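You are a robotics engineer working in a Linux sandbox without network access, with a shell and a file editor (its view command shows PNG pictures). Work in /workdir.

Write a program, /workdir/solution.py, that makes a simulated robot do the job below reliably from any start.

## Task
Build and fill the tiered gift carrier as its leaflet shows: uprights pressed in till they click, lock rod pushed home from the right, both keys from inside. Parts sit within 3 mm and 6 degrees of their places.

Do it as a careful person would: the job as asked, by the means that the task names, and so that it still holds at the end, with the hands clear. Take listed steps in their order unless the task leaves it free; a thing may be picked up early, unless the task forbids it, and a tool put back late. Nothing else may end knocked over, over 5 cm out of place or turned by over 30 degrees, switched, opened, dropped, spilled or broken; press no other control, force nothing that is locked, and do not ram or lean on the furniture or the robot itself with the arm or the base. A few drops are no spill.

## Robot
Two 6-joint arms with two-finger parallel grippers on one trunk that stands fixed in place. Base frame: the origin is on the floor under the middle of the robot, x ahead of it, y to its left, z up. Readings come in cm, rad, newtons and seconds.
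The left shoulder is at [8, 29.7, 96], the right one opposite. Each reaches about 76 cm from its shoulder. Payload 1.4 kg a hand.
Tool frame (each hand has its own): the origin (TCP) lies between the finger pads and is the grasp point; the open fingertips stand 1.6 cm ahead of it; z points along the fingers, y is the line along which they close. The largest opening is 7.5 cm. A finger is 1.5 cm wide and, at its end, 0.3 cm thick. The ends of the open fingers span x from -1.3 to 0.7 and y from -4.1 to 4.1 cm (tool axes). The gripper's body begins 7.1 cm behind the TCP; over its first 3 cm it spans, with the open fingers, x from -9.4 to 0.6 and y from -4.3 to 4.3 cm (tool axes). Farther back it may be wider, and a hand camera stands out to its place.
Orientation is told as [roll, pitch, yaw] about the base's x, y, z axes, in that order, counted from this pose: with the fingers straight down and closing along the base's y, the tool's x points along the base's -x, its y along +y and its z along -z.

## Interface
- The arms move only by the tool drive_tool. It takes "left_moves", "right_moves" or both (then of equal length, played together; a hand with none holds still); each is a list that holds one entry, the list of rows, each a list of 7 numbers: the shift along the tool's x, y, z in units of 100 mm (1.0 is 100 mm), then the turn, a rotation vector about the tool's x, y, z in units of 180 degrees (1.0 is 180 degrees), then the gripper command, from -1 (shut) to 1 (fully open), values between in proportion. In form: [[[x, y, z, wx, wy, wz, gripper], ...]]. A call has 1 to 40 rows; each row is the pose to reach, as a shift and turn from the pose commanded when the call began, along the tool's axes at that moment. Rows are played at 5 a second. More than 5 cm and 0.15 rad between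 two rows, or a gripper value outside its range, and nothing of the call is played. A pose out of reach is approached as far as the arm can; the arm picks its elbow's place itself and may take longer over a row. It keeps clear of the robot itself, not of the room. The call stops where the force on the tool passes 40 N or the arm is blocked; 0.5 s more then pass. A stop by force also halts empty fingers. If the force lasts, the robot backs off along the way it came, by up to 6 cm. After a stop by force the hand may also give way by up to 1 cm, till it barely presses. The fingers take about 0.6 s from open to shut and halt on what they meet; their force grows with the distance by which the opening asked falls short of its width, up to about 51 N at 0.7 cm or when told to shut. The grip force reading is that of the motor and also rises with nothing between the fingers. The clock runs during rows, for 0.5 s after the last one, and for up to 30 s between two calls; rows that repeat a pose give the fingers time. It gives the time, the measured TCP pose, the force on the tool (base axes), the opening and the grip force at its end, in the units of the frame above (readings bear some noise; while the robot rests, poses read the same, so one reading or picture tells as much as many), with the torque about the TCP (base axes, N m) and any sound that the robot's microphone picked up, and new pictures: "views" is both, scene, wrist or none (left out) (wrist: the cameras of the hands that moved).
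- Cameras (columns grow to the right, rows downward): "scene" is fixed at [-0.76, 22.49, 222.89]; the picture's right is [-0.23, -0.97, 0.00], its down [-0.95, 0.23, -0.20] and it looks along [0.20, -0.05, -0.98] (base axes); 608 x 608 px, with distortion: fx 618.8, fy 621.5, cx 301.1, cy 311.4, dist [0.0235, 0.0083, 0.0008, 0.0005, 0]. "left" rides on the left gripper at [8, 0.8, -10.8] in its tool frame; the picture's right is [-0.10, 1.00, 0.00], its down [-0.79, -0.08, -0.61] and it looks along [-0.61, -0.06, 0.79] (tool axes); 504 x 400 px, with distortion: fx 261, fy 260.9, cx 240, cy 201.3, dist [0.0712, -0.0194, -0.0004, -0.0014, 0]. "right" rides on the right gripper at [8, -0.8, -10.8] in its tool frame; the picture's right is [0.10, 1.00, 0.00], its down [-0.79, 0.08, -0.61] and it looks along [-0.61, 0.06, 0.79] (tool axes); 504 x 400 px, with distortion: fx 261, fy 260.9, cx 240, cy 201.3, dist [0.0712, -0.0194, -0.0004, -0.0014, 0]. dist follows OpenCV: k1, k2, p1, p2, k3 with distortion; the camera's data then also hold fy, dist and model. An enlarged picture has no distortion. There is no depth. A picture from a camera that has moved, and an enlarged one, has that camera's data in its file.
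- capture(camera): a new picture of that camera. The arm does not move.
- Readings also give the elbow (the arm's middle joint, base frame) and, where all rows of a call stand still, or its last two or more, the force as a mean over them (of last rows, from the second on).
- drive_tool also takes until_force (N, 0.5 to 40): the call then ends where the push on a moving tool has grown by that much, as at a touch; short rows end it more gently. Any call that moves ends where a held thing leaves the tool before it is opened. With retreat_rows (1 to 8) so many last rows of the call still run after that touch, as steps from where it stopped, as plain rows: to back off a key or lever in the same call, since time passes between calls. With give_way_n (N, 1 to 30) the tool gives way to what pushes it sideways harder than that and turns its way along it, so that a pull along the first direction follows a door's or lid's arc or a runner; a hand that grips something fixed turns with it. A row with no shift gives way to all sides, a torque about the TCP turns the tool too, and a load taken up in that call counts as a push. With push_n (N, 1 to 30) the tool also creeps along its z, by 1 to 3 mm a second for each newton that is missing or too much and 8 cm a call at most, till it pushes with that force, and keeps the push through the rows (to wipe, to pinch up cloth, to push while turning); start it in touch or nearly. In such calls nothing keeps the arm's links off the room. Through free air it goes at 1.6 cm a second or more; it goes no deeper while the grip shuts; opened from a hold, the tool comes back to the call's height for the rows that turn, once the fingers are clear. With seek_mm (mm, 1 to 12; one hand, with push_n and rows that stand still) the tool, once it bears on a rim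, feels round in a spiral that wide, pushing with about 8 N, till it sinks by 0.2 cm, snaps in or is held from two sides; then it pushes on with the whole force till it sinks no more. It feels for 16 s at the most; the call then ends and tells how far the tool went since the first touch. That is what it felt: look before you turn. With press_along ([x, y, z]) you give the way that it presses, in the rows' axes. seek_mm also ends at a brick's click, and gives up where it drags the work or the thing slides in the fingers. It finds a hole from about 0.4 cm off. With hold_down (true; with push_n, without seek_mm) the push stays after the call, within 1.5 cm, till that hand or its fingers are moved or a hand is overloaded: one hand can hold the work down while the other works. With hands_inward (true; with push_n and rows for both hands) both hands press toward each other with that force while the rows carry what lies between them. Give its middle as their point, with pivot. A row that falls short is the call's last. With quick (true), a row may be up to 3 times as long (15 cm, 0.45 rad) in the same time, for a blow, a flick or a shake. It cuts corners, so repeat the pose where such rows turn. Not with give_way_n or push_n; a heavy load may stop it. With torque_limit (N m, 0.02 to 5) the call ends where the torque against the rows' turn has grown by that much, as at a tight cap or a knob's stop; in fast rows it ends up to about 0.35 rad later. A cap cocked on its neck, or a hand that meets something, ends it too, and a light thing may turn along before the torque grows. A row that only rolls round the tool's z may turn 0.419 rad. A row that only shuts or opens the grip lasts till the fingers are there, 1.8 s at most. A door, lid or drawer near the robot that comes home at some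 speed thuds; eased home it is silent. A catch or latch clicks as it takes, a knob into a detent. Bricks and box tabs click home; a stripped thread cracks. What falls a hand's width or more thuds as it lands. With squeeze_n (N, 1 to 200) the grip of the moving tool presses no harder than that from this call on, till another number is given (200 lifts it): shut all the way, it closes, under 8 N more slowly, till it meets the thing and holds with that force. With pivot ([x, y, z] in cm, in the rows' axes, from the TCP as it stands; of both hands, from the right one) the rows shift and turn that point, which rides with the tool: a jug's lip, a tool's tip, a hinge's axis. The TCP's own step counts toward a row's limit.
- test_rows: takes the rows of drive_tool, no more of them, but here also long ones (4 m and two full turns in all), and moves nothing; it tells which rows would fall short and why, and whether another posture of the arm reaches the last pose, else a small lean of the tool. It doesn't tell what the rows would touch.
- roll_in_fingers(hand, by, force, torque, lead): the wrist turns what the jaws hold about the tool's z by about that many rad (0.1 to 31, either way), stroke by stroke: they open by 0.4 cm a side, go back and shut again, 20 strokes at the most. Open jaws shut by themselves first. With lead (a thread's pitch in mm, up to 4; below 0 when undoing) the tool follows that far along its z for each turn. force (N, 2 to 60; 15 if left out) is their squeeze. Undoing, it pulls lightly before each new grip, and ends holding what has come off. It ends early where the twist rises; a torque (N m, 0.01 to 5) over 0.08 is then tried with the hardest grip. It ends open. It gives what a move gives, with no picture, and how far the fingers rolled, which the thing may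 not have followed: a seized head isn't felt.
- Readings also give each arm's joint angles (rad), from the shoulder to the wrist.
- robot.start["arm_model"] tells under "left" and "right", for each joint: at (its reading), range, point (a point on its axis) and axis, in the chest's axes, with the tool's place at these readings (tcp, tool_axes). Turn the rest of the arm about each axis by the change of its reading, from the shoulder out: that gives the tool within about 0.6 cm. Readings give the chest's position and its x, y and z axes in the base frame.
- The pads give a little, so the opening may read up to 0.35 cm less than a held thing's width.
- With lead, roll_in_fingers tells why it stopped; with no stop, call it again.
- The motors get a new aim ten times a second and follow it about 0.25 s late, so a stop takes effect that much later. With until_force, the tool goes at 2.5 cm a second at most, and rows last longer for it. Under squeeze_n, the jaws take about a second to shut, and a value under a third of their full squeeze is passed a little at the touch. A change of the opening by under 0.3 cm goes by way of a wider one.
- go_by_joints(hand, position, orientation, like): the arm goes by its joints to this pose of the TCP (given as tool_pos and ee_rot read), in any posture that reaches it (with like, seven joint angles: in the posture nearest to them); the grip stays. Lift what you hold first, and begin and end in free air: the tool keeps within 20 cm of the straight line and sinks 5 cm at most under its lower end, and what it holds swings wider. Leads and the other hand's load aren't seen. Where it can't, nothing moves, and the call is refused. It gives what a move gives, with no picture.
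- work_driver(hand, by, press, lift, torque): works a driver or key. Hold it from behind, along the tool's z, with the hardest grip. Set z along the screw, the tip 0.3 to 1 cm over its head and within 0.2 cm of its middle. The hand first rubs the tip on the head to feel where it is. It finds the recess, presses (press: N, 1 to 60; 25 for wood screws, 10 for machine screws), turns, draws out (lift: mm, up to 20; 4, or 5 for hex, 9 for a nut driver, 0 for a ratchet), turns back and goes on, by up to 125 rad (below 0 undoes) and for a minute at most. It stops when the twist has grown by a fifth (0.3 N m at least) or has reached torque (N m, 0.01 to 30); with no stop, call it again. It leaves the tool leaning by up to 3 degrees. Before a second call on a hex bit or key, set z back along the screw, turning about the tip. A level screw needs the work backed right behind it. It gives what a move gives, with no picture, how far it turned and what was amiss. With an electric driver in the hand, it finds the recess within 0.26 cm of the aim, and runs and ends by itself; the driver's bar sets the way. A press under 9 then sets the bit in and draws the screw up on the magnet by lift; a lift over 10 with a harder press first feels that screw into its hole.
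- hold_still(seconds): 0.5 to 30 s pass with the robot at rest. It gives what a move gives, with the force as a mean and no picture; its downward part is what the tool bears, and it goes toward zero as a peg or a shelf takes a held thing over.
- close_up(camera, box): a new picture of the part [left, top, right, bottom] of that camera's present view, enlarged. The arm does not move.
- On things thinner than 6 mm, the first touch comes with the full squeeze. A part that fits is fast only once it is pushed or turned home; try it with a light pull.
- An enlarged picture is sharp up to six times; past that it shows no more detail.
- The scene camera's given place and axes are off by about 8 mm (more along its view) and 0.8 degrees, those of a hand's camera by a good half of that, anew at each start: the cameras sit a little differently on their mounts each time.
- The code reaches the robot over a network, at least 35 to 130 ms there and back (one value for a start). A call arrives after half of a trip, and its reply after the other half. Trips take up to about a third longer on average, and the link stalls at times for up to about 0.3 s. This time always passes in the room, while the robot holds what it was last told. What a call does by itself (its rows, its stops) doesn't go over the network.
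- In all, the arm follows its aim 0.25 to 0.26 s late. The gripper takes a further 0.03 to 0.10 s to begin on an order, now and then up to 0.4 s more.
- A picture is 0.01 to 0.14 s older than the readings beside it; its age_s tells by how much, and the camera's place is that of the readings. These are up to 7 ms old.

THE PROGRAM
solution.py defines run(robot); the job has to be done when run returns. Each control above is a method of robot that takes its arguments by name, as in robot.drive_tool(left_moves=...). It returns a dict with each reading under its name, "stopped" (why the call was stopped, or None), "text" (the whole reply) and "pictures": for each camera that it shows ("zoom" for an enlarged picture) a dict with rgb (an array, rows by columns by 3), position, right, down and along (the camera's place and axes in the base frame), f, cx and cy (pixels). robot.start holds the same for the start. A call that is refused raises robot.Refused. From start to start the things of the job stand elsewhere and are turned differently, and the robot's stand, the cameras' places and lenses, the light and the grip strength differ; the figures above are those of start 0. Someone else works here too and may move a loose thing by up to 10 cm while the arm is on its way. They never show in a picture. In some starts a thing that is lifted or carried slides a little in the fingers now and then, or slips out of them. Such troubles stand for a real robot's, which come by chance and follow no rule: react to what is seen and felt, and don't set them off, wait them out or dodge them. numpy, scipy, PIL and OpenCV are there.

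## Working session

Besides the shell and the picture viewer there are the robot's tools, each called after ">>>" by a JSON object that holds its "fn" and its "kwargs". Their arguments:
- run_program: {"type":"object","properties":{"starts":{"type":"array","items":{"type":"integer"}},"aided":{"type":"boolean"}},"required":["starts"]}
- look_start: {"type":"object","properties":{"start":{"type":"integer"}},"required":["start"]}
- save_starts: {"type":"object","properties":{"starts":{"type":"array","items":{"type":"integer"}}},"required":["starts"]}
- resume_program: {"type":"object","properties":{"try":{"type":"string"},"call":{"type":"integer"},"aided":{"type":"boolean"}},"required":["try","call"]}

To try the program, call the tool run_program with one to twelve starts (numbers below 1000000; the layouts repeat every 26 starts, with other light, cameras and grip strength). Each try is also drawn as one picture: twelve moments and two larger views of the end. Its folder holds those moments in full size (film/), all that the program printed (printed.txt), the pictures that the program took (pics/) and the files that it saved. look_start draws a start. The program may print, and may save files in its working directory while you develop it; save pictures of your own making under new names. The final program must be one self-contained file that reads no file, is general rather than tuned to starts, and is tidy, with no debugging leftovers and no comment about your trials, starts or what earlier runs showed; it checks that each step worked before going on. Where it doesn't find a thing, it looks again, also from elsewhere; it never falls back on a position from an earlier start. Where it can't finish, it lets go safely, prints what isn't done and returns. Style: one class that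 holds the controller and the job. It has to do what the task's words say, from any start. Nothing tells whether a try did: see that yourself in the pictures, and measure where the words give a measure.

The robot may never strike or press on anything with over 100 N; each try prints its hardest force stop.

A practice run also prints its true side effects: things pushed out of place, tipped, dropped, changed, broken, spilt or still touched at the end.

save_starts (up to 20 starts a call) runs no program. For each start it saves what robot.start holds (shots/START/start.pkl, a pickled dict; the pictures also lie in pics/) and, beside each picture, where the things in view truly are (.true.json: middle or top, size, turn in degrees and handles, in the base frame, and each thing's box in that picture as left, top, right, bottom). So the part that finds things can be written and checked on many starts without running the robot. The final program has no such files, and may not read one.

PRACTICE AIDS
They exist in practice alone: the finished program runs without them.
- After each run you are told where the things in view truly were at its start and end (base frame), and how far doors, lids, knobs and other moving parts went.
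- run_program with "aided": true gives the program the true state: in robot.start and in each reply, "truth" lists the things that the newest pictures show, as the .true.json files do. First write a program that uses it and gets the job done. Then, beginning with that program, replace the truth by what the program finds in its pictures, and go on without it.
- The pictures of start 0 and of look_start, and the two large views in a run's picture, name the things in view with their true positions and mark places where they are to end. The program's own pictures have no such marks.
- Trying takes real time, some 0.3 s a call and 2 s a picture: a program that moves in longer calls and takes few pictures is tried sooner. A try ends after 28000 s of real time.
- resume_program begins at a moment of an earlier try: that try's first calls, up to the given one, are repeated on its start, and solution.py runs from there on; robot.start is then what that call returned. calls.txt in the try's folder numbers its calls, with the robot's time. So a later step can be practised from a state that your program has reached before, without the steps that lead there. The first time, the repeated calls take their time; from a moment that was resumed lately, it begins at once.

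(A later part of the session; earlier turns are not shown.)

```bash
cd /workdir && cat src/i_plan.py && cat dev/addon.py dev/conf.py
```

```text
    # ------------------------------------------------------------ planning how to hold a part

    def make_leg(self, part, grips, frames, offsets, costs, spare, back, leans=(0,)):
        """Each grip with the part at each of the frames: the tool poses on the way there, and what each hand makes of them."""
        tools = np.array(frames)[None] @ np.array([grip.tool for grip in grips])[:, None]
        widths = np.array([[grip.width] for grip in grips])
        costs = np.hstack([costs + np.zeros(tools.shape[:2]) + ((widths + 1.5) * lean) ** 2 * 6 for lean in leans])
        tools = np.hstack([leaned(tools, widths, lean) for lean in leans])
        tools = np.stack([pose(offset) @ tools for offset in [0 * Z, *offsets]] + [tools @ pose(-Z * back)], axis=2)
        room = np.array([joint_room(hand.arm, tools).min(-1) for hand in self.hands])
        cost = np.where((room > 0.07) & (costs < 7), 0.06 / np.maximum(room - 0.04, 0.01), np.inf) + costs
        return Record(part=part, grips=grips, frames=list(frames) * len(leans), tools=tools, cost=cost, spare=spare,
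                      checked=np.zeros(cost.shape, bool),
                      obstacles=self.bodies(other for other in self.parts if other is not part) + [self.trunk])

    def check(self, leg, index):
        """Add what the clearances of one way to hold the part cost."""
        hand, grip, least = self.hands[index[0]], leg.grips[index[1]], 9.0
        tools, own = leg.tools[index[1:]], [(leg.part.shape, leg.frames[index[2]])]
        for number, tool in enumerate(tools):
            movers = self.gripper(tool, grip.width + 2 * leg.spare)
            least = min(least, gap_between(movers, leg.obstacles), gap_between(movers, own) + 0.3 if number == 0 else 9)
            if least < 0.15:
                break
            body, arm = skins(movers), self.arm_bodies(hand, joint_angles(hand.arm, tool))[1:]
            body = body[np.linalg.norm(body - tool[:3, 3], axis=1) > 4.5]
            least = min(least, self.free_gaps(body).min() - 0.3, gap_between(arm, leg.obstacles[:-1]) - 0.9)
        leg.checked[index] = True
        leg.cost[index] += 2.0 * max(0.0, 0.7 - least) ** 2 / least if least >= 0.15 else np.inf

    def grip_costs(self, part, grips):
        """For each hand and grip; those like one that has failed cost more."""
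        costs = np.array([[grip.cost for grip in grips]] * 2)
        for hand, tool in part.failed:
            costs[int(hand is self.hands[1])] += [2.0 * math.exp(-(apart(tool, grip.tool)[1] / 0.25) ** 2) for grip in grips]
        return costs

    def best_of(self, leg, costs):
        """The cheapest way to do a single leg: the hand, its pose and the part's."""
        for _ in range(1500):
            totals = leg.cost + costs[..., None]
            index = np.unravel_index(totals.argmin(), totals.shape)
            if not np.isfinite(totals[index]):
                break
            if leg.checked[index]:
                return self.hands[index[0]], leg.tools[index[1:]][0], leg.frames[index[2]]
            self.check(leg, index)
        raise Setback('no hand gets there')

    def cheapest(self, part, pick, place, stage=None):
        """The cheapest way from the pick to the place, by way of a second grip at the stage if there is one."""
        grips = self.grip_costs(part, part.kind.grips)
        for _ in range(5000):
            first, second = pick.cost.min(-1) + grips, place.cost.min(-1) + grips
            if stage is None:
                totals = first + place.cost.min(-1)
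                taking = giving = np.unravel_index(totals.argmin(), totals.shape)
                uses = []
            else:
                halves = [(half[..., None] + stage.cost).reshape(-1, len(stage.frames)) for half in (first, second)]
                totals = halves[0].min(0) + halves[1].min(0)
                taking, giving = (np.unravel_index(half[:, totals.argmin()].argmin(), first.shape) for half in halves)
                uses = [(stage, (*taking, totals.argmin())), (stage, (*giving, totals.argmin()))]
            if not np.isfinite(totals.min()):
                break
            uses = [(pick, (*taking, pick.cost[taking].argmin())), *uses, (place, (*giving, place.cost[giving].argmin()))]
            waiting = [(leg, index) for leg, index in (uses[0], uses[-1], *uses[1:-1]) if not leg.checked[index]]
            if not waiting:
                (_, start), (leg, end) = uses[:2]
                return Record(part=part, cost=totals.min(), hand=self.hands[taking[0]], grip=part.kind.grips[taking[1]],
                              pick=pick.tools[start[1:]][0], goal=leg.frames[end[2]], staged=stage is not None)
            self.check(*waiting[0])
        return None

    def places(self, part, step):
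        """The poses, in the base's frame, in which the part may be let go, and their costs."""
        places = [(step.place @ twin, 0.0) for twin in part.kind.twins]
        if part.name == 'key':
            places = [(step.place @ pose((-short, 0, 0.06), turn(Y * 2 * DEG)), short ** 2) for short in (0.9, 1.3)]
        if part.name in ('finger', 'tin') and step.place[0, 3]:
            for lean in (7 * DEG, 12 * DEG):
                tipped = pose(Z * part.shape.hull[:, 0].max() * math.sin(lean), turn(-Y * lean * np.sign(step.place[0, 3])))
                places += [(step.place @ tipped @ twin, 40 * lean ** 2) for twin in part.kind.twins]
        return places

    def stages(self, part):
        """Free spots on the table, near the robot, where the part could be set down for another grip."""
        others, spots = self.bodies(other for other in self.parts if other is not part), []
        for x, y, yaw in self.random.uniform((self.front, -42, 0), (50, 42, 2 * math.pi), (1500, 3)):
            frame = flat(x, y, self.height(), yaw) @ part.kind.rest
            points = apply(frame, part.shape.skin)
            if len(spots) < 150 and points[:, 0].min() > self.front + 1 and gap_to(points, others).min() > 1.5:
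                spots.append(frame)
        return spots

    def plan(self, part, step, patient=True):
        """How to take a part to its place, or to a spot from which another grip can."""
        base = self.site(step)
        frames, costs = zip(*self.places(part, step))
        path = [offset + (step.place[:3, 3] - frames[0][:3, 3]) * (1, 1, 0) for offset in step.path]
        offsets = [base[:3, :3] @ offset for offset in path]
        offsets += [offsets[0] * share for share in (0.25, 0.5, 0.75) if np.linalg.norm(offsets[0]) > 8]
        kind, lying = part.kind, [self.pose_of(part) @ twin for twin in part.kind.twins[:None if part.kind.even else 1]]
        pick = self.make_leg(part, kind.grips, lying, [Z * 2.5], 0.0, 0.5, 5.0, kind.leans)
        place = self.make_leg(part, kind.grips, [base @ frame for frame in frames], offsets, np.array(costs), 0.3, 0.0)
        plans = [self.cheapest(part, pick, place)]
        if plans[0] is None or plans[0].cost > 6 and patient:
            spots = self.stages(part)
            if spots:
                plans.append(self.cheapest(part, pick, place, self.make_leg(part, kind.grips, spots, [Z * 2.5], 1.5, 0.5, 5.0)))
        best = min((plan for plan in plans if plan), key=lambda plan: plan.cost, default=None)
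        if best:
            best.path = [shifted(inverse(base) @ best.goal, offset) for offset in path + [0 * Z]]
        return best

    def fence(self):
        """The stands rise just behind the parts as they were laid out: keep the hands short of there."""
        rows = [self.pose_of(part) @ inverse(part.kind.rest) for part in self.parts if part.known and part.shape.radius > 8]
        yaw = np.median([(yaw_of(row) + math.pi / 4) % (math.pi / 2) - math.pi / 4 for row in rows])
        away = turn(Z * yaw / 2) @ X
        points = skins(self.bodies(self.parts))
        self.limit, self.front = np.r_[away, (points @ away).max() + 4.0], points[:, 0].min()

    def face_base(self):
        """Let the base's y point away from the robot."""
        frame = self.pose_of(self.base)
        if frame[0, 1] < 0:
            self.lay(self.base, frame @ flat(0, 0, 0, math.pi), 0.2, 1)

    def site(self, step):
        """The base's frame, as the part that bears this step's part has it."""
        return self.pose_of(step.support.part) @ inverse(step.support.seat) if step.support else self.pose_of(self.base)

    def choose(self, step, patient):
        """The best plan among the loose parts that would do for a step."""
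        parts = [part for part in self.known() if part.name == step.kind and step.colours in (None, part.colours)
                 and not any(other.part is part for other in self.steps)]
        astray = [part for part in parts if part.parent is self.base]
        plans = [plan for plan in (self.plan(part, step, patient) for part in astray or parts) if plan]
        if not plans:
            raise Setback('no hand can take it there' if parts else 'it is not found')
        return min(plans, key=lambda plan: plan.cost)
# development add-on: logging, overlays, checkpoints (never part of the final program)
import glob,pickle,time,os,sys,traceback,json
np.set_printoptions(precision=2,suppress=True,linewidth=190)
_lib=open('/workdir/dev/lib.py').read().split('\n',2)[2]; exec(_lib); np.set_printoptions(precision=2,suppress=True,linewidth=190)
LOG=open('log.txt','a',buffering=1); T0=time.time()
RAW=open('raw.pkl','ab')
_print=print
def log(*a): _print(*a,file=LOG)
class Spy:
    def __init__(s,robot,n=0): s.r=robot; s.n=n; s.start=robot.start; s.Refused=robot.Refused; s.last=s.arm=robot.start; s.time=robot.start['time']
    def __getattr__(s,name):
        f=getattr(s.r,name)
        def call(**kw):
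            s.n+=1; s.last=f(**kw); s.time=s.last.get('time',s.time)
            if 'left_tool_pos' in s.last: s.arm=s.last
            pickle.dump(dict(n=s.n,name=name,kw=kw,r={k:v for k,v in s.last.items() if k!='pictures'},cams={k:camera_frame(p) for k,p in (s.last.get('pictures') or {}).items()}),RAW); RAW.flush()
            return s.last
        return call
def f3(v): return '['+' '.join('%.2f'%x for x in np.ravel(v))+']'
def rel(F): return f3(F[:3,3])+f3(turn_of(F)/DEG)
class Dev(CarrierBuilder):
    depth=0
    def say(s,*a): log('%4d %6.1f %4.0f '%(s.robot.n,s.robot.time,time.time()-T0)+'  '*s.depth+' '.join(map(str,a)))
    def play(s,hand,aims,opening=None,**o):
        r0=hand.reading; a0=hand.aim
        try: CarrierBuilder.play(s,hand,aims,opening,**o)
        finally: s.report(hand,aims,o,r0,a0)
    def report(s,hand,aims,o,r0,a0):
        R=s.robot.arm
        pickle.dump(dict(n=s.robot.n,name='aim',hand=hand.name,aim=hand.aim,a0=a0,r0=r0,reading=hand.reading,q=hand.angles,load=hand.load and hand.load.name,rows=len(aims)),RAW)
        extra=[l for l in R['text'].split('\n') if not l.startswith(('time','left','right','chest'))]
        s.say('mv',hand.name[0],len(aims),'cmd',f3(aims[-1][:3,3]-a0[:3,3]),'got',f3(hand.reading[:3,3]-r0[:3,3]),'lead',f3(hand.aim[:3,3]-hand.reading[:3,3]),'F',np.round(R[hand.name+'_contact_force'],1),'op %.2f/%.2f'%(hand.opening,hand.asked),','.join(o),' | '.join(extra)[:170],s.off(hand))
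    def off(s,hand):
        a=getattr(s,'adv',None)
        if not a: return ''
        tool,point=a; B=s.pose_of(s.base)[:3,:3].T
        return 'nose'+f3(B@(apply(s.pose_of(hand),point)-apply(tool,point)))+f3(B@turn_of(s.pose_of(hand)[:3,:3]@tool[:3,:3].T)/DEG)
    def see(s,view,nodes,*a,**k):
        if not nodes: return
        t=time.time(); before=[inverse(s.pose_of(view.camera))@s.pose_of(n) for n in nodes]
        CarrierBuilder.see(s,view,nodes,*a,**k)
        txt=' '.join('%s:%.2f/%d(%.1f)'%(getattr(n,'name','jaw'),n.match,n.amount,10*np.linalg.norm(apply(b,n.shape.middle)-apply(inverse(view.frame)@s.pose_of(n),n.shape.middle))) for n,b in zip(nodes,before) if n.amount)
        s.say('see',view.camera.name,'f%d'%view.f,'%.1fs'%(time.time()-t),txt)
        known=[p for p in s.parts if p.known and not any(p is n for n in nodes)]
        im=draw(view,s.bodies(list(nodes)+known),[b for h in s.hands for b in s.robot_bodies(h)] if hasattr(nodes[0],'name') else [])
        cv2.putText(im,'%d %s'%(s.robot.n,view.camera.name),(4,16),0,0.55,(0,255,255),2)
        cv2.imwrite('v%04d.jpg'%view.n,im)
    def picture(s,camera,points=None):
        before=[h.reading for h in s.hands]; view=CarrierBuilder.picture(s,camera,points); view.n=s.robot.n
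        if camera.parent:
            d=apart(camera.parent.reading@camera.local,camera_frame(s.robot.last['pictures']['zoom']))
            if d[0]>0.35: s.say('DRIFT %.2f %.2f'%(d[0],d[1]/DEG))
        if s.robot.last.get('truth'): s.truth=s.robot.last['truth']
        return view
    def true_rel(s,part):
        T=[t for t in getattr(s,'truth',[])]; b=[t for t in T if t['name']=='carrier base']
        return T,b
    def save(s,tag):
        s.note(s.robot.hold_still(seconds=0.5))
        robot=s.robot; s.robot=None; reply=getattr(s,'reply',None); s.reply=None
        pickle.dump(dict(d=s.__dict__,n=robot.n,start={k:v for k,v in robot.start.items()}),open('ck_%04d_%s.pkl'%(robot.n,tag),'wb')); s.robot=robot; s.reply=reply
        open('/workdir/dev/index.txt','a').write(json.dumps([robot.time,robot.arm['left_tool_pos'],robot.arm['right_tool_pos'],os.path.abspath('ck_%04d_%s.pkl'%(robot.n,tag))])+'\n')
def wrap(name):
    def method(s,*a,**k):
        args=[getattr(x,'name',None) or (getattr(x,'part',None) and x.part.name) or (f3(x[:3,3]) if getattr(x,'shape',0)==(4,4) else '') for x in a]
        s.say('>'+name,*args); s.depth+=1
        if name=='advance': s.adv=(a[1],a[3] if len(a)>3 else (0,0,0))
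        try: r=getattr(CarrierBuilder,name)(s,*a,**k)
        except Setback as e: s.say('SETBACK',e); raise
        finally:
            s.depth-=1
            if name=='advance': s.adv=None
        if name=='choose': s.say('plan',r and (r.hand.name,'cost %.2f'%r.cost,'staged' if r.staged else '','w',r.grip.width,'z',f3(r.pick[:3,2])))
        elif r is not None and name not in QUIET: s.say('<'+name,r if not isinstance(r,float) else '%.2f'%r)
        if name in AFTER: AFTER[name](s,*a)
        return r
    setattr(Dev,name,method)
def after_line(s,hand,step,place,*a):
    part=hand.load; s.say('off',rel(inverse(place)@inverse(s.site(step))@s.pose_of(part)),'held',rel(inverse(s.pose_of(hand))@s.pose_of(part)))
def after_do(s,step):
    s.say('DONE',step.name,getattr(s,'mis','[]'))
def misfit(s,step):
    o,a=CarrierBuilder.misfit(s,step); s.mis=f3(o)+'%.1f'%(a/DEG); s.say('misfit',s.mis); return o,a
Dev.misfit=misfit
def print(*a): log(*a)
AFTER=dict(line_up=after_line,do=after_do); QUIET=('travel','park')
exec(open('/workdir/dev/conf.py').read())
for _n in WRAP:
    if hasattr(CarrierBuilder,_n): wrap(_n)
def run(robot):
    st=robot.start
    if st['time']>0:
        rows=[json.loads(l) for l in open('/workdir/dev/index.txt')]
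        path=[r[3] for r in rows if abs(r[0]-st['time'])<0.3 and np.abs(np.r_[r[1],r[2]]-np.r_[st['left_tool_pos'],st['right_tool_pos']]).max()<0.08][-1]
        ck=pickle.load(open(path,'rb')); c=Dev.__new__(Dev); c.__dict__=ck['d']; c.robot=Spy(robot,ck['n']); c.robot.start=ck['start']; c.depth=0
        refresh(c); c.note(st); log('resumed',path)
    else:
        c=Dev(Spy(robot)); c.done=-1
    try: main(c)
    except Exception: traceback.print_exc(file=LOG); _print(traceback.format_exc()[-150:])
def refresh(c):
    c.kinds,old,c.steps=all_kinds(),c.steps,leaflet()
    for p in c.parts: p.kind=c.kinds[p.name]; p.shape=p.kind.shape
    for k,(a,b) in enumerate(zip(c.steps,old)):
        if hasattr(b,'part'): a.part,a.seat,a.done=b.part,b.seat,b.done
        elif k<c.done:
            a.part=min((p for p in c.parts if p.name==a.kind),key=lambda p:apart(c.pose_of(p),c.pose_of(c.base)@a.place)[0]); a.done=True
            a.seat=min((a.place@t for t in a.part.kind.twins),key=lambda F:apart(c.pose_of(c.base)@F,c.pose_of(a.part))[1])
            c.attach(a.part,c.base,c.pose_of(c.base)@a.seat,0.05,0.3)
    f=CarrierBuilder(c.robot); c.links,c.palm,c.jaws=f.links,f.palm,f.jaws
    for k,v in f.__dict__.items(): c.__dict__.setdefault(k,v)
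    for a,b in zip(c.hands+c.parts,f.hands+f.parts):
        for k,v in b.__dict__.items(): a.__dict__.setdefault(k,v)
WRAP='survey overview scan take choose withdraw let_go set_down put_away advance snap_in line_up insert do park travel recover push_home confirm back_out search_table attempt finish'.split()
STOP=16
def main(c):
    try:
        if c.done<0: c.survey(); c.done=0; c.save('survey')
        while c.done<min(STOP,len(c.steps)):
            c.do(c.steps[c.done]); c.done+=1; c.save('s%d'%c.done)
    except Setback as e: _print('Stopped',e)
    c.finish()
    _print('done',c.done)
```

```bash
cd /workdir && W=230 ./lg 025_start8 353 395 | grep -v "^[a-z]" | head -90
```

```text
0 >survey
353 >do right tea finger
353 >attempt right tea finger
353 >choose right tea finger 
353 plan ('right', 'cost 1.68', '', 'w', 2.97, 'z', '[.74 -.05 -.67]')
353 >take finger
353 >park left
353 >travel right [28.21 -46.16 80.12] 
354 mv r 1 cmd [.00 .00 .00] got [.01 .00 .03] lead [.20 .08 .49] F [0.4 0.1 0.3] op 3.92/3.97 
357 mv r 51 cmd [-11.82 -55.31 -7.99] got [-11.67 -55.31 -7.44] lead [.05 .08 -.07] F [ 0.5 0.7 -1.4] op 3.92/3.97 
358 see right f266 0.6s finger:.82/80(2.5) finger:.93/68(1.2) rod:.96/68(1.4) bar:.96/28(2.6) key:.87/33(1.0) key:.88/73(1.0)
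359 see right f544 0.1s finger:.79/134(0.3) finger:.75/140(0.5) rod:.91/79(0.7) key:.86/67(0.4)
359 see right f544 0.5s finger:.84/132(3.0) finger:.75/140(0.5) rod:.91/79(0.7) key:.86/67(0.4)
360 mv r 3 cmd [1.99 .20 -2.18] got [1.86 .32 -2.22] lead [.18 -.04 -.02] F [-0.4 -0.1 -0.3] op 3.92/3.97 
361 see right f508 0.2s finger:.86/79(1.8) finger:.94/58(1.5) rod:.84/74(1.7) key:.80/59(1.5)
362 mv r 3 cmd [1.71 .01 -1.16] got [1.79 .09 -1.21] lead [.10 -.12 .03] F [-1.1 0.9 1.1] op 3.92/3.97 
363 mv r 1 cmd [-.07 -.11 .02] got [-.06 -.16 .03] lead [.10 -.07 .02] F [-0.3 0. 0.4] op 3.92/3.97 
364 mv r 1 cmd [.00 .00 .00] got [.14 -.06 .06] lead [-.04 -.01 -.04] F [ 0.4 -0.2 0.4] op 2.92/.00 squeeze_n 
365 mv r 4 cmd [.03 -.02 3.02] got [-.39 .30 2.58] lead [.38 -.33 .40] F [ 0. 0.9 -1. ] op 2.92/.00 
366 see right f439 0.2s finger:.84/53(3.9) finger:.84/43(0.6) rod:.75/84(1.0) key:.86/60(0.7)
366 see right f439 0.2s finger:.82/117(3.6) finger:.84/43(0.6) rod:.75/84(1.0) key:.86/60(0.7)
366 >insert finger right tea finger
366 >travel right [41.79 -.79 88.85]
369 mv r 51 cmd [7.99 47.45 9.33] got [8.25 47.00 9.72] lead [.12 .12 .01] F [ 0.8 0.8 -0.1] op 2.90/.00 
370 see right f424 0.5s upright:.91/125(0.5) upright:.99/4(0.6) round:.72/4(0.6) slotted:.94/300(0.5) finger:.95/80(0.7) finger:.94/53(0.3) rod:.80/56(0.5)
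370 >line_up right right tea finger [4.60 .00 11.88] 
371 see scene f3286 0.6s base:.97/82(0.4) upright:.73/59(0.6) upright:.78/4(0.3) round:.98/16(0.3) slotted:.97/279(0.4) finger:.89/97(0.4) finger:.99/57(0.2) rod:.99/32(0.0) bar:.97/292(0.0)
372 see right f266 0.2s base:1.00/6(0.1) upright:.92/128(0.1) upright:.86/135(0.1) round:.84/33(0.2) slotted:.94/354(0.0) finger:.88/68(0.1) finger:.98/46(0.1) rod:.68/87(0.3)
372 off [-.09 .20 -.01][.51 -.08 .61] held [.59 .03 4.01][-97.31 -96.82 46.40]
372 >line_up right right tea finger [4.60 .00 8.18] 
373 mv r 2 cmd [.15 .11 -3.74] got [.13 .06 -3.72] lead [.14 .17 -.00] F [ 0.3 -0.4 -0.2] op 2.90/.00 
374 see scene f3338 0.2s base:.96/74(0.1) upright:.80/75(0.1) upright:.82/5(0.1) round:.99/13(0.0) slotted:.97/311(0.0) finger:.96/115(0.0) finger:.99/61(0.2) rod:.99/23(0.1) bar:.96/216(0.0)
375 see right f266 0.5s base:.89/82(0.6) upright:.95/90(0.5) upright:.97/134(0.8) round:.94/78(0.5) slotted:.92/95(0.6) finger:.92/12(0.2) rod:.88/84(0.3)
375 off [-.03 .04 -.04][-.05 .12 .27] held [.58 .02 4.02][-97.28 -96.87 46.33]
375 >advance right [41.77 -.79 83.86] 
376 mv r 1 cmd [.04 .04 -.35] got [-.03 .01 -.41] lead [.21 .20 .06] F [ 1.1 1.5 -1.4] op 2.90/.00 nose[.05 -.06 .87][.15 -.25 -.20]
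377 mv r 1 cmd [.07 .03 -.74] got [.28 .00 -.50] lead [.00 .22 -.18] F [-0.3 0.4 1.4] op 2.90/.00 nose[.03 .26 .39][.64 -.01 -.23]
378 mv r 1 cmd [-.22 .03 -.37] got [-.10 .12 -.06] lead [-.12 .13 -.49] F [-0.6 -0.2 1.2] op 2.90/.00 nose[-.09 .15 .33][.64 -.01 -.11]
379 mv r 1 cmd [-.12 -.09 -.30] got [-.03 .03 -.01] lead [-.21 .01 -.78] F [0.7 0. 1.9] op 2.90/.00 nose[-.12 .12 .32][.63 .02 -.19]
380 mv r 1 cmd [.00 -.00 .51] got [.06 -.06 .05] lead [-.27 .07 -.32] F [-0.1 0.3 0.4] op 2.90/.00 nose[-.06 .18 .37][.63 .02 -.24]
380 <advance True
380 >let_go right base [44.48 -1.36 80.71]
381 mv r 1 cmd [.00 .00 .00] got [-.12 .09 -.17] lead [-.15 -.02 -.15] F [ 0.1 0.1 -0.2] op 3.71/3.67 
381 >withdraw right
382 mv r 5 cmd [.01 .00 4.01] got [-.21 -.23 3.42] lead [.08 .21 .44] F [-1.1 -0.7 -0.6] op 3.71/3.67 
382 >confirm right tea finger
383 see right f475 0.5s base:1.00/13(0.5) upright:.94/99(0.8) round:.95/30(0.4) slotted:.92/294(0.8) finger:.98/83(0.4) finger:.70/68(0.7) rod:.94/33(0.6)
383 see right f475 0.4s base:1.00/13(0.6) upright:.94/99(0.8) round:.95/30(0.4) slotted:.92/293(0.8) finger:.98/83(0.4) finger:.88/86(4.9) rod:.94/33(0.6)
384 see scene f4092 0.5s base:.99/54(0.4) upright:.74/72(0.6) round:.91/5(0.4) slotted:.87/169(0.4) finger:.92/101(0.2) finger:.94/43(0.8) bar:.99/101(0.0)
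384 misfit [.04 -.09 .40]6.5
384 SETBACK it does not sit in its place
384 SETBACK it does not sit in its place
384 >recover
384 >withdraw right
385 mv r 4 cmd [-3.06 .48 2.53] got [-3.07 .58 2.51] lead [.09 .11 .46] F [-0.6 0.4 -0.7] op 3.71/3.67 
385 >overview
385 >park left
385 >park right
385 >travel right [4.00 -55.00 100.00]
388 mv r 60 cmd [-33.51 -57.79 8.77] got [-33.47 -57.91 9.21] lead [.05 .23 .01] F [-0.8 -1. 0.5] op 3.71/3.67 
389 see scene f1650 0.2s base:.91/264(0.0) upright:.81/50(0.0) upright:.85/52(0.1) round:.69/92(0.0) slotted:.89/626(0.1) finger:.69/91(0.0) finger:.74/96(0.1) lid:.99/440(0.0) rod:.99/61(0.0) bar:.98/223(0.0)
390 see scene f1650 0.3s base:.92/264(0.0) upright:.81/50(0.0) upright:.85/52(0.0) round:.70/92(0.0) slotted:.88/626(0.0) finger:.69/91(0.0) finger:.74/96(0.1) lid:.98/440(0.0) rod:.99/61(0.0) bar:.98/223(0.0)
393 see scene f1493 0.1s base:.93/83(0.0) upright:.79/45(0.0) round:.65/24(0.0) slotted:.86/183(0.0) finger:.69/82(0.0) finger:.81/109(0.0) rod:.99/110(0.0) bar:.98/80(0.0) key:.96/34(0.0) key:.95/39(0.0)
393 see scene f1440 0.3s base:.84/229(0.0) upright:.87/43(0.0) upright:.84/45(0.0) round:.66/82(0.0) slotted:.88/547(0.0) finger:.69/79(0.0) finger:.72/84(0.1) lid:.97/414(0.0) rod:.99/88(0.0) bar:.98/194(0.0)
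393 see scene f1439 0.1s base:.87/76(0.1) upright:.81/45(0.1) round:.63/16(0.1) slotted:.82/143(0.1) finger:.58/45(0.1) lid:.98/413(0.1) bar:.97/55(0.1)
393 >search_table
393 >attempt right tea finger
393 >choose right tea finger 
393 SETBACK no hand can take it there
393 SETBACK no hand can take it there
393 >recover
393 >overview
393 >park left
393 >park right
394 see scene f1650 0.2s base:.91/263(0.0) upright:.82/50(0.0) upright:.85/52(0.0) round:.75/93(0.0) slotted:.89/626(0.0) finger:.66/91(0.0) finger:.73/96(0.1) lid:.98/440(0.0) rod:.99/61(0.0) bar:.98/223(0.0)
395 see scene f1650 0.2s base:.91/264(0.0) upright:.80/50(0.0) upright:.85/52(0.0) round:.73/93(0.0) slotted:.90/626(0.0) finger:.65/91(0.0) finger:.72/96(0.1) lid:.98/441(0.0) rod:.99/61(0.0) bar:.98/223(0.0)
```

```bash
cd /workdir && cat src/c_parts.py
```

```text
G = dict(slab=1.8, rim=2.39, wall=0.45, mx=8.7, mw=0.615, ml=1.26, foot=0.62, tray=4.48, iz=1.79, wr=2.18, wx=3.6, wy=2.6,
         sp=4.6, sw=1.575, sl=4.285, siz=1.79, lid0=0.62, lid1=1.17, kx=1.39, ky=1.18, kz=3.38, kh=2.28, khw=0.5, l1=0.885, l2=1.065,
         ub=1.24, ubw=1.21, ul=14.72, ut=17.56, utw=0.99, rh=10.1, rhw=0.425, keyh=16.3, keyw=0.38,
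         bw=0.665, bl=1.05, bx=8.7, khl=1.16, ksl=2.07, ksw=0.3, ks0=0.03, ks1=0.63, rr=0.29, rl=19.45, rhl=1.9, rhr=0.75,
         tr=2.09, th=2.5, tb=0.15, tr1=1.575, tr2=1.695, fl=4.17, fw=1.485, fh=2.12, fb=0.02, fx1=1.32, fy1=4.0,
         rh0=0.15, bz0=0.27,
         t0=0.3, t1=0.77, z1=-1.07, t2=2.3, z2=-4.76, xo=0.65, xi=0.6, xi2=5.16, yi0=0.0, yi2=0.19, ztip=1.57)


def frame_solids(bottom, top):
    inner_x, inner_y = 8 - G['wall'], 6 - G['wall']
    return [corners((-8, -6, bottom), (8, -inner_y, top)), corners((-8, inner_y, bottom), (8, 6, top)),
            corners((-8, -6, bottom), (-inner_x, 6, top)), corners((inner_x, -6, bottom), (8, 6, top))]


def base_shape():
    low, high = (-10.7, -6.6, G['bz0']), (10.7, 6.6, G['slab'])
    edges = box_edges(low, high) + box_edges((-8, -6, G['slab']), (8, 6, G['rim']))
    for level in (G['slab'], G['rim']):
        edges += rectangle((0, 0, level), X * (8 - G['wall']), Y * (6 - G['wall']), Z)
    for side in (-1, 1):
        edges += rectangle((side * G['mx'], 0, G['slab']), X * G['mw'], Y * G['ml'], Z)
    return make_shape([corners(low, high)] + frame_solids(G['slab'], G['rim']), edges)


def tray_shape(hollows, level):
    edges = box_edges((-8, -6, G['foot']), (8, 6, G['tray'])) + hollows
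    for height in (level, G['tray']):
        edges += rectangle((0, 0, height), X * (8 - G['wall']), Y * (6 - G['wall']), Z)
    return make_shape([corners((-7.5, -5.5, 0), (7.5, 5.5, level))] + frame_solids(G['foot'], G['tray']), edges)


def round_tray_shape():
    return tray_shape([edge for x in (-1, 1) for y in (-1, 1)
                       for edge in outline(ring((x * G['wx'], y * G['wy'], G['iz']), Z, G['wr']), Z)], G['iz'])


def slotted_tray_shape():
    return tray_shape([edge for x in (-1, 0, 1)
                       for edge in rectangle((x * G['sp'], 0, G['siz']), X * G['sw'], Y * G['sl'], Z)], G['siz'])


def lid_shape():
    plate = (-8, -6, G['lid0']), (8, 6, G['lid1'])
    knob = (-G['kx'], -G['ky'], G['lid1']), (G['kx'], G['ky'], G['kz'])
    edges = box_edges(*plate) + box_edges(*knob)
    for inset in (G['l1'], G['l2']):
        edges += rectangle((0, 0, G['lid1']), X * (8 - inset), Y * (6 - inset), Z)
    for side in (-1, 1):
        edges += rectangle((side * G['kx'], 0, G['kh']), Y * G['khw'], Z * G['khw'], side * X)
    return make_shape([corners(*plate), corners(*knob)], edges)


def upright_shape():
    """The origin is on the lower shoulder; z runs up its length and x through its holes."""
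    body = (-0.6, -1.8, 0), (0.6, 1.8, G['ul'])
    foot = (-0.6, -G['ubw'], 0.15 - G['ub']), (0.6, G['ubw'], 0)
    head = (-0.6, -G['utw'], G['ul']), (0.6, G['utw'], G['ut'] - 0.25)
    edges = box_edges(*body, leave=(Z, -Z)) + box_edges(*foot, leave=(Z, -Z)) + box_edges(*head, leave=(Z, -Z))
    edges += rectangle((0, 0, -G['ub']), X * 0.45, Y * (G['ubw'] - 0.15), -Z)
    edges += rectangle((0, 0, G['ut']), X * 0.35, Y * (G['utw'] - 0.25), Z)
    for side in (-1, 1):
        for level, half in ((G['rh'], G['rhw']), (G['keyh'], G['keyw'])):
            edges += rectangle((side * 0.6, 0, level), Y * half, Z * half, side * X)
        for level, inner, face in ((0, G['ubw'], -Z), (G['ul'], G['utw'], Z)):
            outer = np.array([0.6, side * 1.8, level])
            edges.append((outer, outer - 1.2 * X, face, side * Y, True))
            edges += [(np.array([x, side * inner, level]), np.array([x, side * 1.8, level]), face, X * x / 0.6, True)
                      for x in (-0.6, 0.6)]
    return make_shape([corners(*body), corners(*foot), corners(*head)], edges, 0.25)


def bar_shape():
    low, high = (-10.7, -1.8, 0), (10.7, 1.8, 1.2)
    edges = box_edges(low, high)
    for side in (-1, 1):
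        edges += rectangle((side * G['bx'], 0, 1.2), X * G['bw'], Y * G['bl'], Z)
    return make_shape([corners(low, high)], edges, 0.25)


def key_shape():
    """The origin is under the head's shoulder; the shank points along x."""
    head = (-G['khl'], -0.7, 0), (0, 0.7, 1.6)
    shank = (0, -G['ksw'], G['ks0']), (G['ksl'], G['ksw'], G['ks1'])
    return make_shape([corners(*head), corners(*shank)], box_edges(*head) + box_edges(*shank, leave=(-X,)), 0.1, 0.5)


def rod_shape():
    """The origin is on the axis at the head's shoulder; the tip points along -x."""
    neck, tip, top = -X * (G['rl'] - 0.5), -X * G['rl'], X * G['rhl']
    edges = drum_edges(0 * X, neck, G['rr'], (False, False)) + drum_edges(neck, tip, G['rr'], (False, False), 0.08)
    edges += drum_edges(X * G['rh0'], top, G['rhr'])
    return make_shape([drum(0 * X, neck, G['rr'] - 0.02), drum(X * G['rh0'], top, G['rhr'] - 0.02)], edges, 0.2)


def tin_shape():
    edges = drum_edges(Z * G['tb'], Z * G['th'], G['tr'])
    edges += outline(ring(Z * 2.6, Z, G['tr1']), Z) + outline(ring(Z * 2.6, Z, G['tr2']), Z)
    return make_shape([drum(0 * Z, Z * G['th'], G['tr'] - 0.02)], edges)


def finger_shape():
    low, high = (-G['fw'], -G['fl'], G['fb']), (G['fw'], G['fl'], G['fh'])
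    edges = [(*edge[:4], False) for edge in box_edges(low, high)] + rectangle(Z * 2.2, X * G['fx1'], Y * G['fy1'], Z)
    return make_shape([corners(low, high)], edges, 0.2)


def jaw_shape(side):
    """One finger of a gripper in the tool frame, with its pad at y = 0."""
    def placed(points):
        return np.array(points, float) * (1, side, 1)

    back = placed([(G['xo'], G['t0'], G['ztip']), (G['xo'], G['t1'], G['z1']), (G['xo'], G['t2'], G['z2'])])
    slope = placed([(G['xo'], G['yi0'], G['ztip']), (-G['xi'], G['yi0'], G['ztip']), (-G['xi2'], G['yi2'], -3.6)])
    tip = placed([(G['xo'], 0.03, 1.6), (G['xo'], G['t0'] - 0.03, 1.6)])
    edges = [(a, b, X, X, True) for a, b in ((back[0], back[1]), (back[1], back[2]), (tip[0], tip[1]))]
    edges += [(a, b, -side * Y, -side * Y, True) for a, b in zip(slope, slope[1:])]
    point = [(x, y, 1.58) for x in (-0.58, 0.62) for y in (0.02, 0.28)]
    knee = [(x, y, -1.0) for x in (-2.8, 0.62) for y in (0.12, 0.72)]
    root = [(x, y, z) for x, z in ((-6.1, -4.7), (0.62, -4.7)) for y in (0.25, 2.25)]
    solids = [placed(point + knee), placed(knee + root), placed(corners((-9.4, 0.2, -6.2), (0.62, 2.6, -4.75)))]
    return make_shape(solids, edges, 0.12, 0.9)


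def palm_shape():
    camera = apply(pose((8.8, 0, -12.55), turn(-Y * 37.6 * DEG)), corners((-1.15, -2.0, -1.15), (1.15, 2.0, 1.15)))
    return make_shape([corners((-9.4, -4.4, -8.8), (0.7, 4.4, -6.1)), corners((-9.3, -2.9, -14.7), (-1.5, 2.9, -8.8)),
                       corners((-1.5, -0.9, -13.3), (8, 0.9, -12.3)), camera], [], grain=1.6)


def wrist_shape():
    """The origin is where the last two axes meet; z points to the knuckle and x to the motor that stands out ahead."""
    knuckle, motor = drum((0, -3.6, 7.4), (0, 3.6, 7.4), 3.4), drum((3.5, 0, 0), (9.4, 0, 0), 3.3)
    bracket = np.vstack([corners((0, -2.6, 5), (3.5, 2.6, 9.5)), corners((3.5, -2.6, 0), (8.5, 2.6, 3))])
    return make_shape([knuckle, motor, bracket, corners((-3.4, -3.6, -3.6), (3.5, 3.6, 3.6))], [], grain=2.0)


def all_shapes():
    return dict(base=base_shape(), round=round_tray_shape(), slotted=slotted_tray_shape(), lid=lid_shape(),
                upright=upright_shape(), bar=bar_shape(), key=key_shape(), rod=rod_shape(), tin=tin_shape(),
                finger=finger_shape(), jaw1=jaw_shape(1), jaw0=jaw_shape(-1), palm=palm_shape())


def block(low, high, grain=3.0):
    return make_shape([corners(low, high)], [], grain=grain)


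# ---------------------------------------------------------------- the kinds of parts and the ways to hold them

TIP = 1.6
EYE = (8, 0, -10.8)
TILTS = np.arange(-54, 55, 6) * DEG


def resting(shape, rotation=np.eye(3)):
    """The pose of a shape that lies on the plane z = 0, its footprint centred on the origin."""
    hull = shape.hull @ rotation.T
    return pose(np.r_[-(hull.min(0) + hull.max(0))[:2] / 2, max(0, -hull[:, 2].min())], rotation)


def grips_of(rest, holds, tilts=TILTS):
    """Tool poses in the part's frame, for holds (x, y, lowest height, heading of the jaws, width, cost) as it rests."""
    grips = []
    for x, y, floor, heading, width, cost in holds:
        for side in (0, math.pi):
            for tilt in tilts:
                axes = turn(Z * (heading + side - math.pi / 2)) @ turn(-Y * tilt) @ DOWN
                tip = np.r_[(x, y) + 0.4 * axes[:2, 2], floor + 0.65 * abs(math.sin(tilt))]
                grips.append(Record(tool=inverse(rest) @ pose(tip - TIP * axes[:, 2], axes), width=width,
                                    cost=cost + 0.5 * (tilt - 15 * DEG) ** 2))
    return grips


def leaned(tools, widths, lean):
    """Tool poses (..., 4, 4) tipped so that one jaw is lower, and raised so that it comes no lower than before."""
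    axes = np.cross(Z, tools[..., :3, 1])
    swing = Rotation.from_rotvec(lean * axes.reshape(-1, 3)).as_matrix().reshape(*axes.shape, 3)
    pivots = tools[..., :3, 3] + (TIP - 0.5) * tools[..., :3, 2]
    result = tools.copy()
    result[..., :3, :3] = swing @ tools[..., :3, :3]
    result[..., :3, 3] = pivots - (TIP - 0.5) * result[..., :3, 2]
    result[..., 2, 3] += (widths / 2 + 0.3) * abs(math.sin(lean)) - 0.5 * (1 - math.cos(lean))
    return result


def make_kind(shape, colours, holds, turns=2, rotation=np.eye(3), squeeze=200, tilts=TILTS, axis=Z, leans=(), pushes=(),
              play=(0.06, 0.5), engaged=0.3):
    """`play` is how far (cm, degrees) a part can move in its place; `engaged`, how near to it the part may be let go."""
    rest = resting(shape, rotation)
    twins = [pose(rotation=turn(axis * 2 * math.pi * k / turns)) for k in range(turns)]
    even = turns > 1 and abs((rotation @ axis)[2]) > 0.9
    grips = [grip for grip in grips_of(rest, holds, tilts) if gap_to(apply(grip.tool, [EYE]), [(shape, np.eye(4))], 9)[0] > 3.5]
    return Record(shape=shape, colours=colours, rest=rest, grips=grips, twins=twins, even=even,
                  pushes=grips_of(rest, pushes), squeeze=squeeze, leans=np.r_[0, leans, np.negative(leans)] * DEG,
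                  play=play, engaged=engaged)


def all_kinds():
    along, across = 0.0, math.pi / 2
    walls = [(x, -5.775, 2.7, across, 0.45, 0.02 * x * x) for x in (-4, -2, 0, 2, 4)]
    walls += [(7.775, y, 2.7, along, 0.45, 1.0) for y in (-3.9, 3.9)]
    headings = np.arange(0, 180, 30) * DEG
    return dict(
        base=make_kind(base_shape(), ['wood'], []),
        round=make_kind(round_tray_shape(), ['red', 'gold'], walls),
        slotted=make_kind(slotted_tray_shape(), ['red', 'gold'], walls),
        lid=make_kind(lid_shape(), ['red', 'gold'], [(0, 0, 1.6, across, 2.36, 0), (0, 0, 1.6, along, 2.78, 0)]),
        bar=make_kind(bar_shape(), ['wood'], [(x, 0, 0.12, across, 3.6, 0.015 * x * x) for x in (0, 3, 6, 8, 9.5)]
                      + [(10.03, 0, 0.2, along, 1.33, 2.0)], leans=(5, 10, 15), play=(0.04, 0.3), engaged=0.8),
        upright=make_kind(upright_shape(), ['wood'], [(x, 0, 0.12, across, 3.6, 0.02 * (x + 1.5) ** 2) for x in (-4, -1.5, 1, 3.5)],
                          rotation=turn(Y * math.pi / 2), tilts=np.r_[-48:-20:3, 21:49:3] * DEG, play=(0.03, 0.3), engaged=0.9),
        rod=make_kind(rod_shape(), ['gold', 'wood'], [(9.75, 0, 0.12, across, 1.45, 0), (7.0, 0, 0.1, across, 0.58, 1.0)], 24,
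                      turn(-Y * 1.35 * DEG), axis=X, leans=(7, 14, 21, 28), play=(0.08, 0.3), engaged=0.6,
                      pushes=[(11.3, 0, 0.1, heading, 0, 0) for heading in (along, across)]),
        finger=make_kind(finger_shape(), None, [(0, y, 1.25, along, 2.97, 0.05 * y * y) for y in (0, 2)], squeeze=25,
                         play=(0.06, 1), engaged=0.5),
        tin=make_kind(tin_shape(), None, [(0, 0, floor, along, 4.18, cost) for floor, cost in ((1.35, 0), (1.65, 0.4))], 24,
                      squeeze=25, engaged=0.5),
        key=make_kind(key_shape(), ['gold'], [(-1.05, 0, 0.4, across, 1.4, 0), (-1.04, 0, 0.8, along, 1.16, 0.5)], 1, squeeze=25,
                      play=(0.06, 2), engaged=0.2, pushes=[(-2.3, 0, 0.55, heading, 0, 0) for heading in headings]))
```

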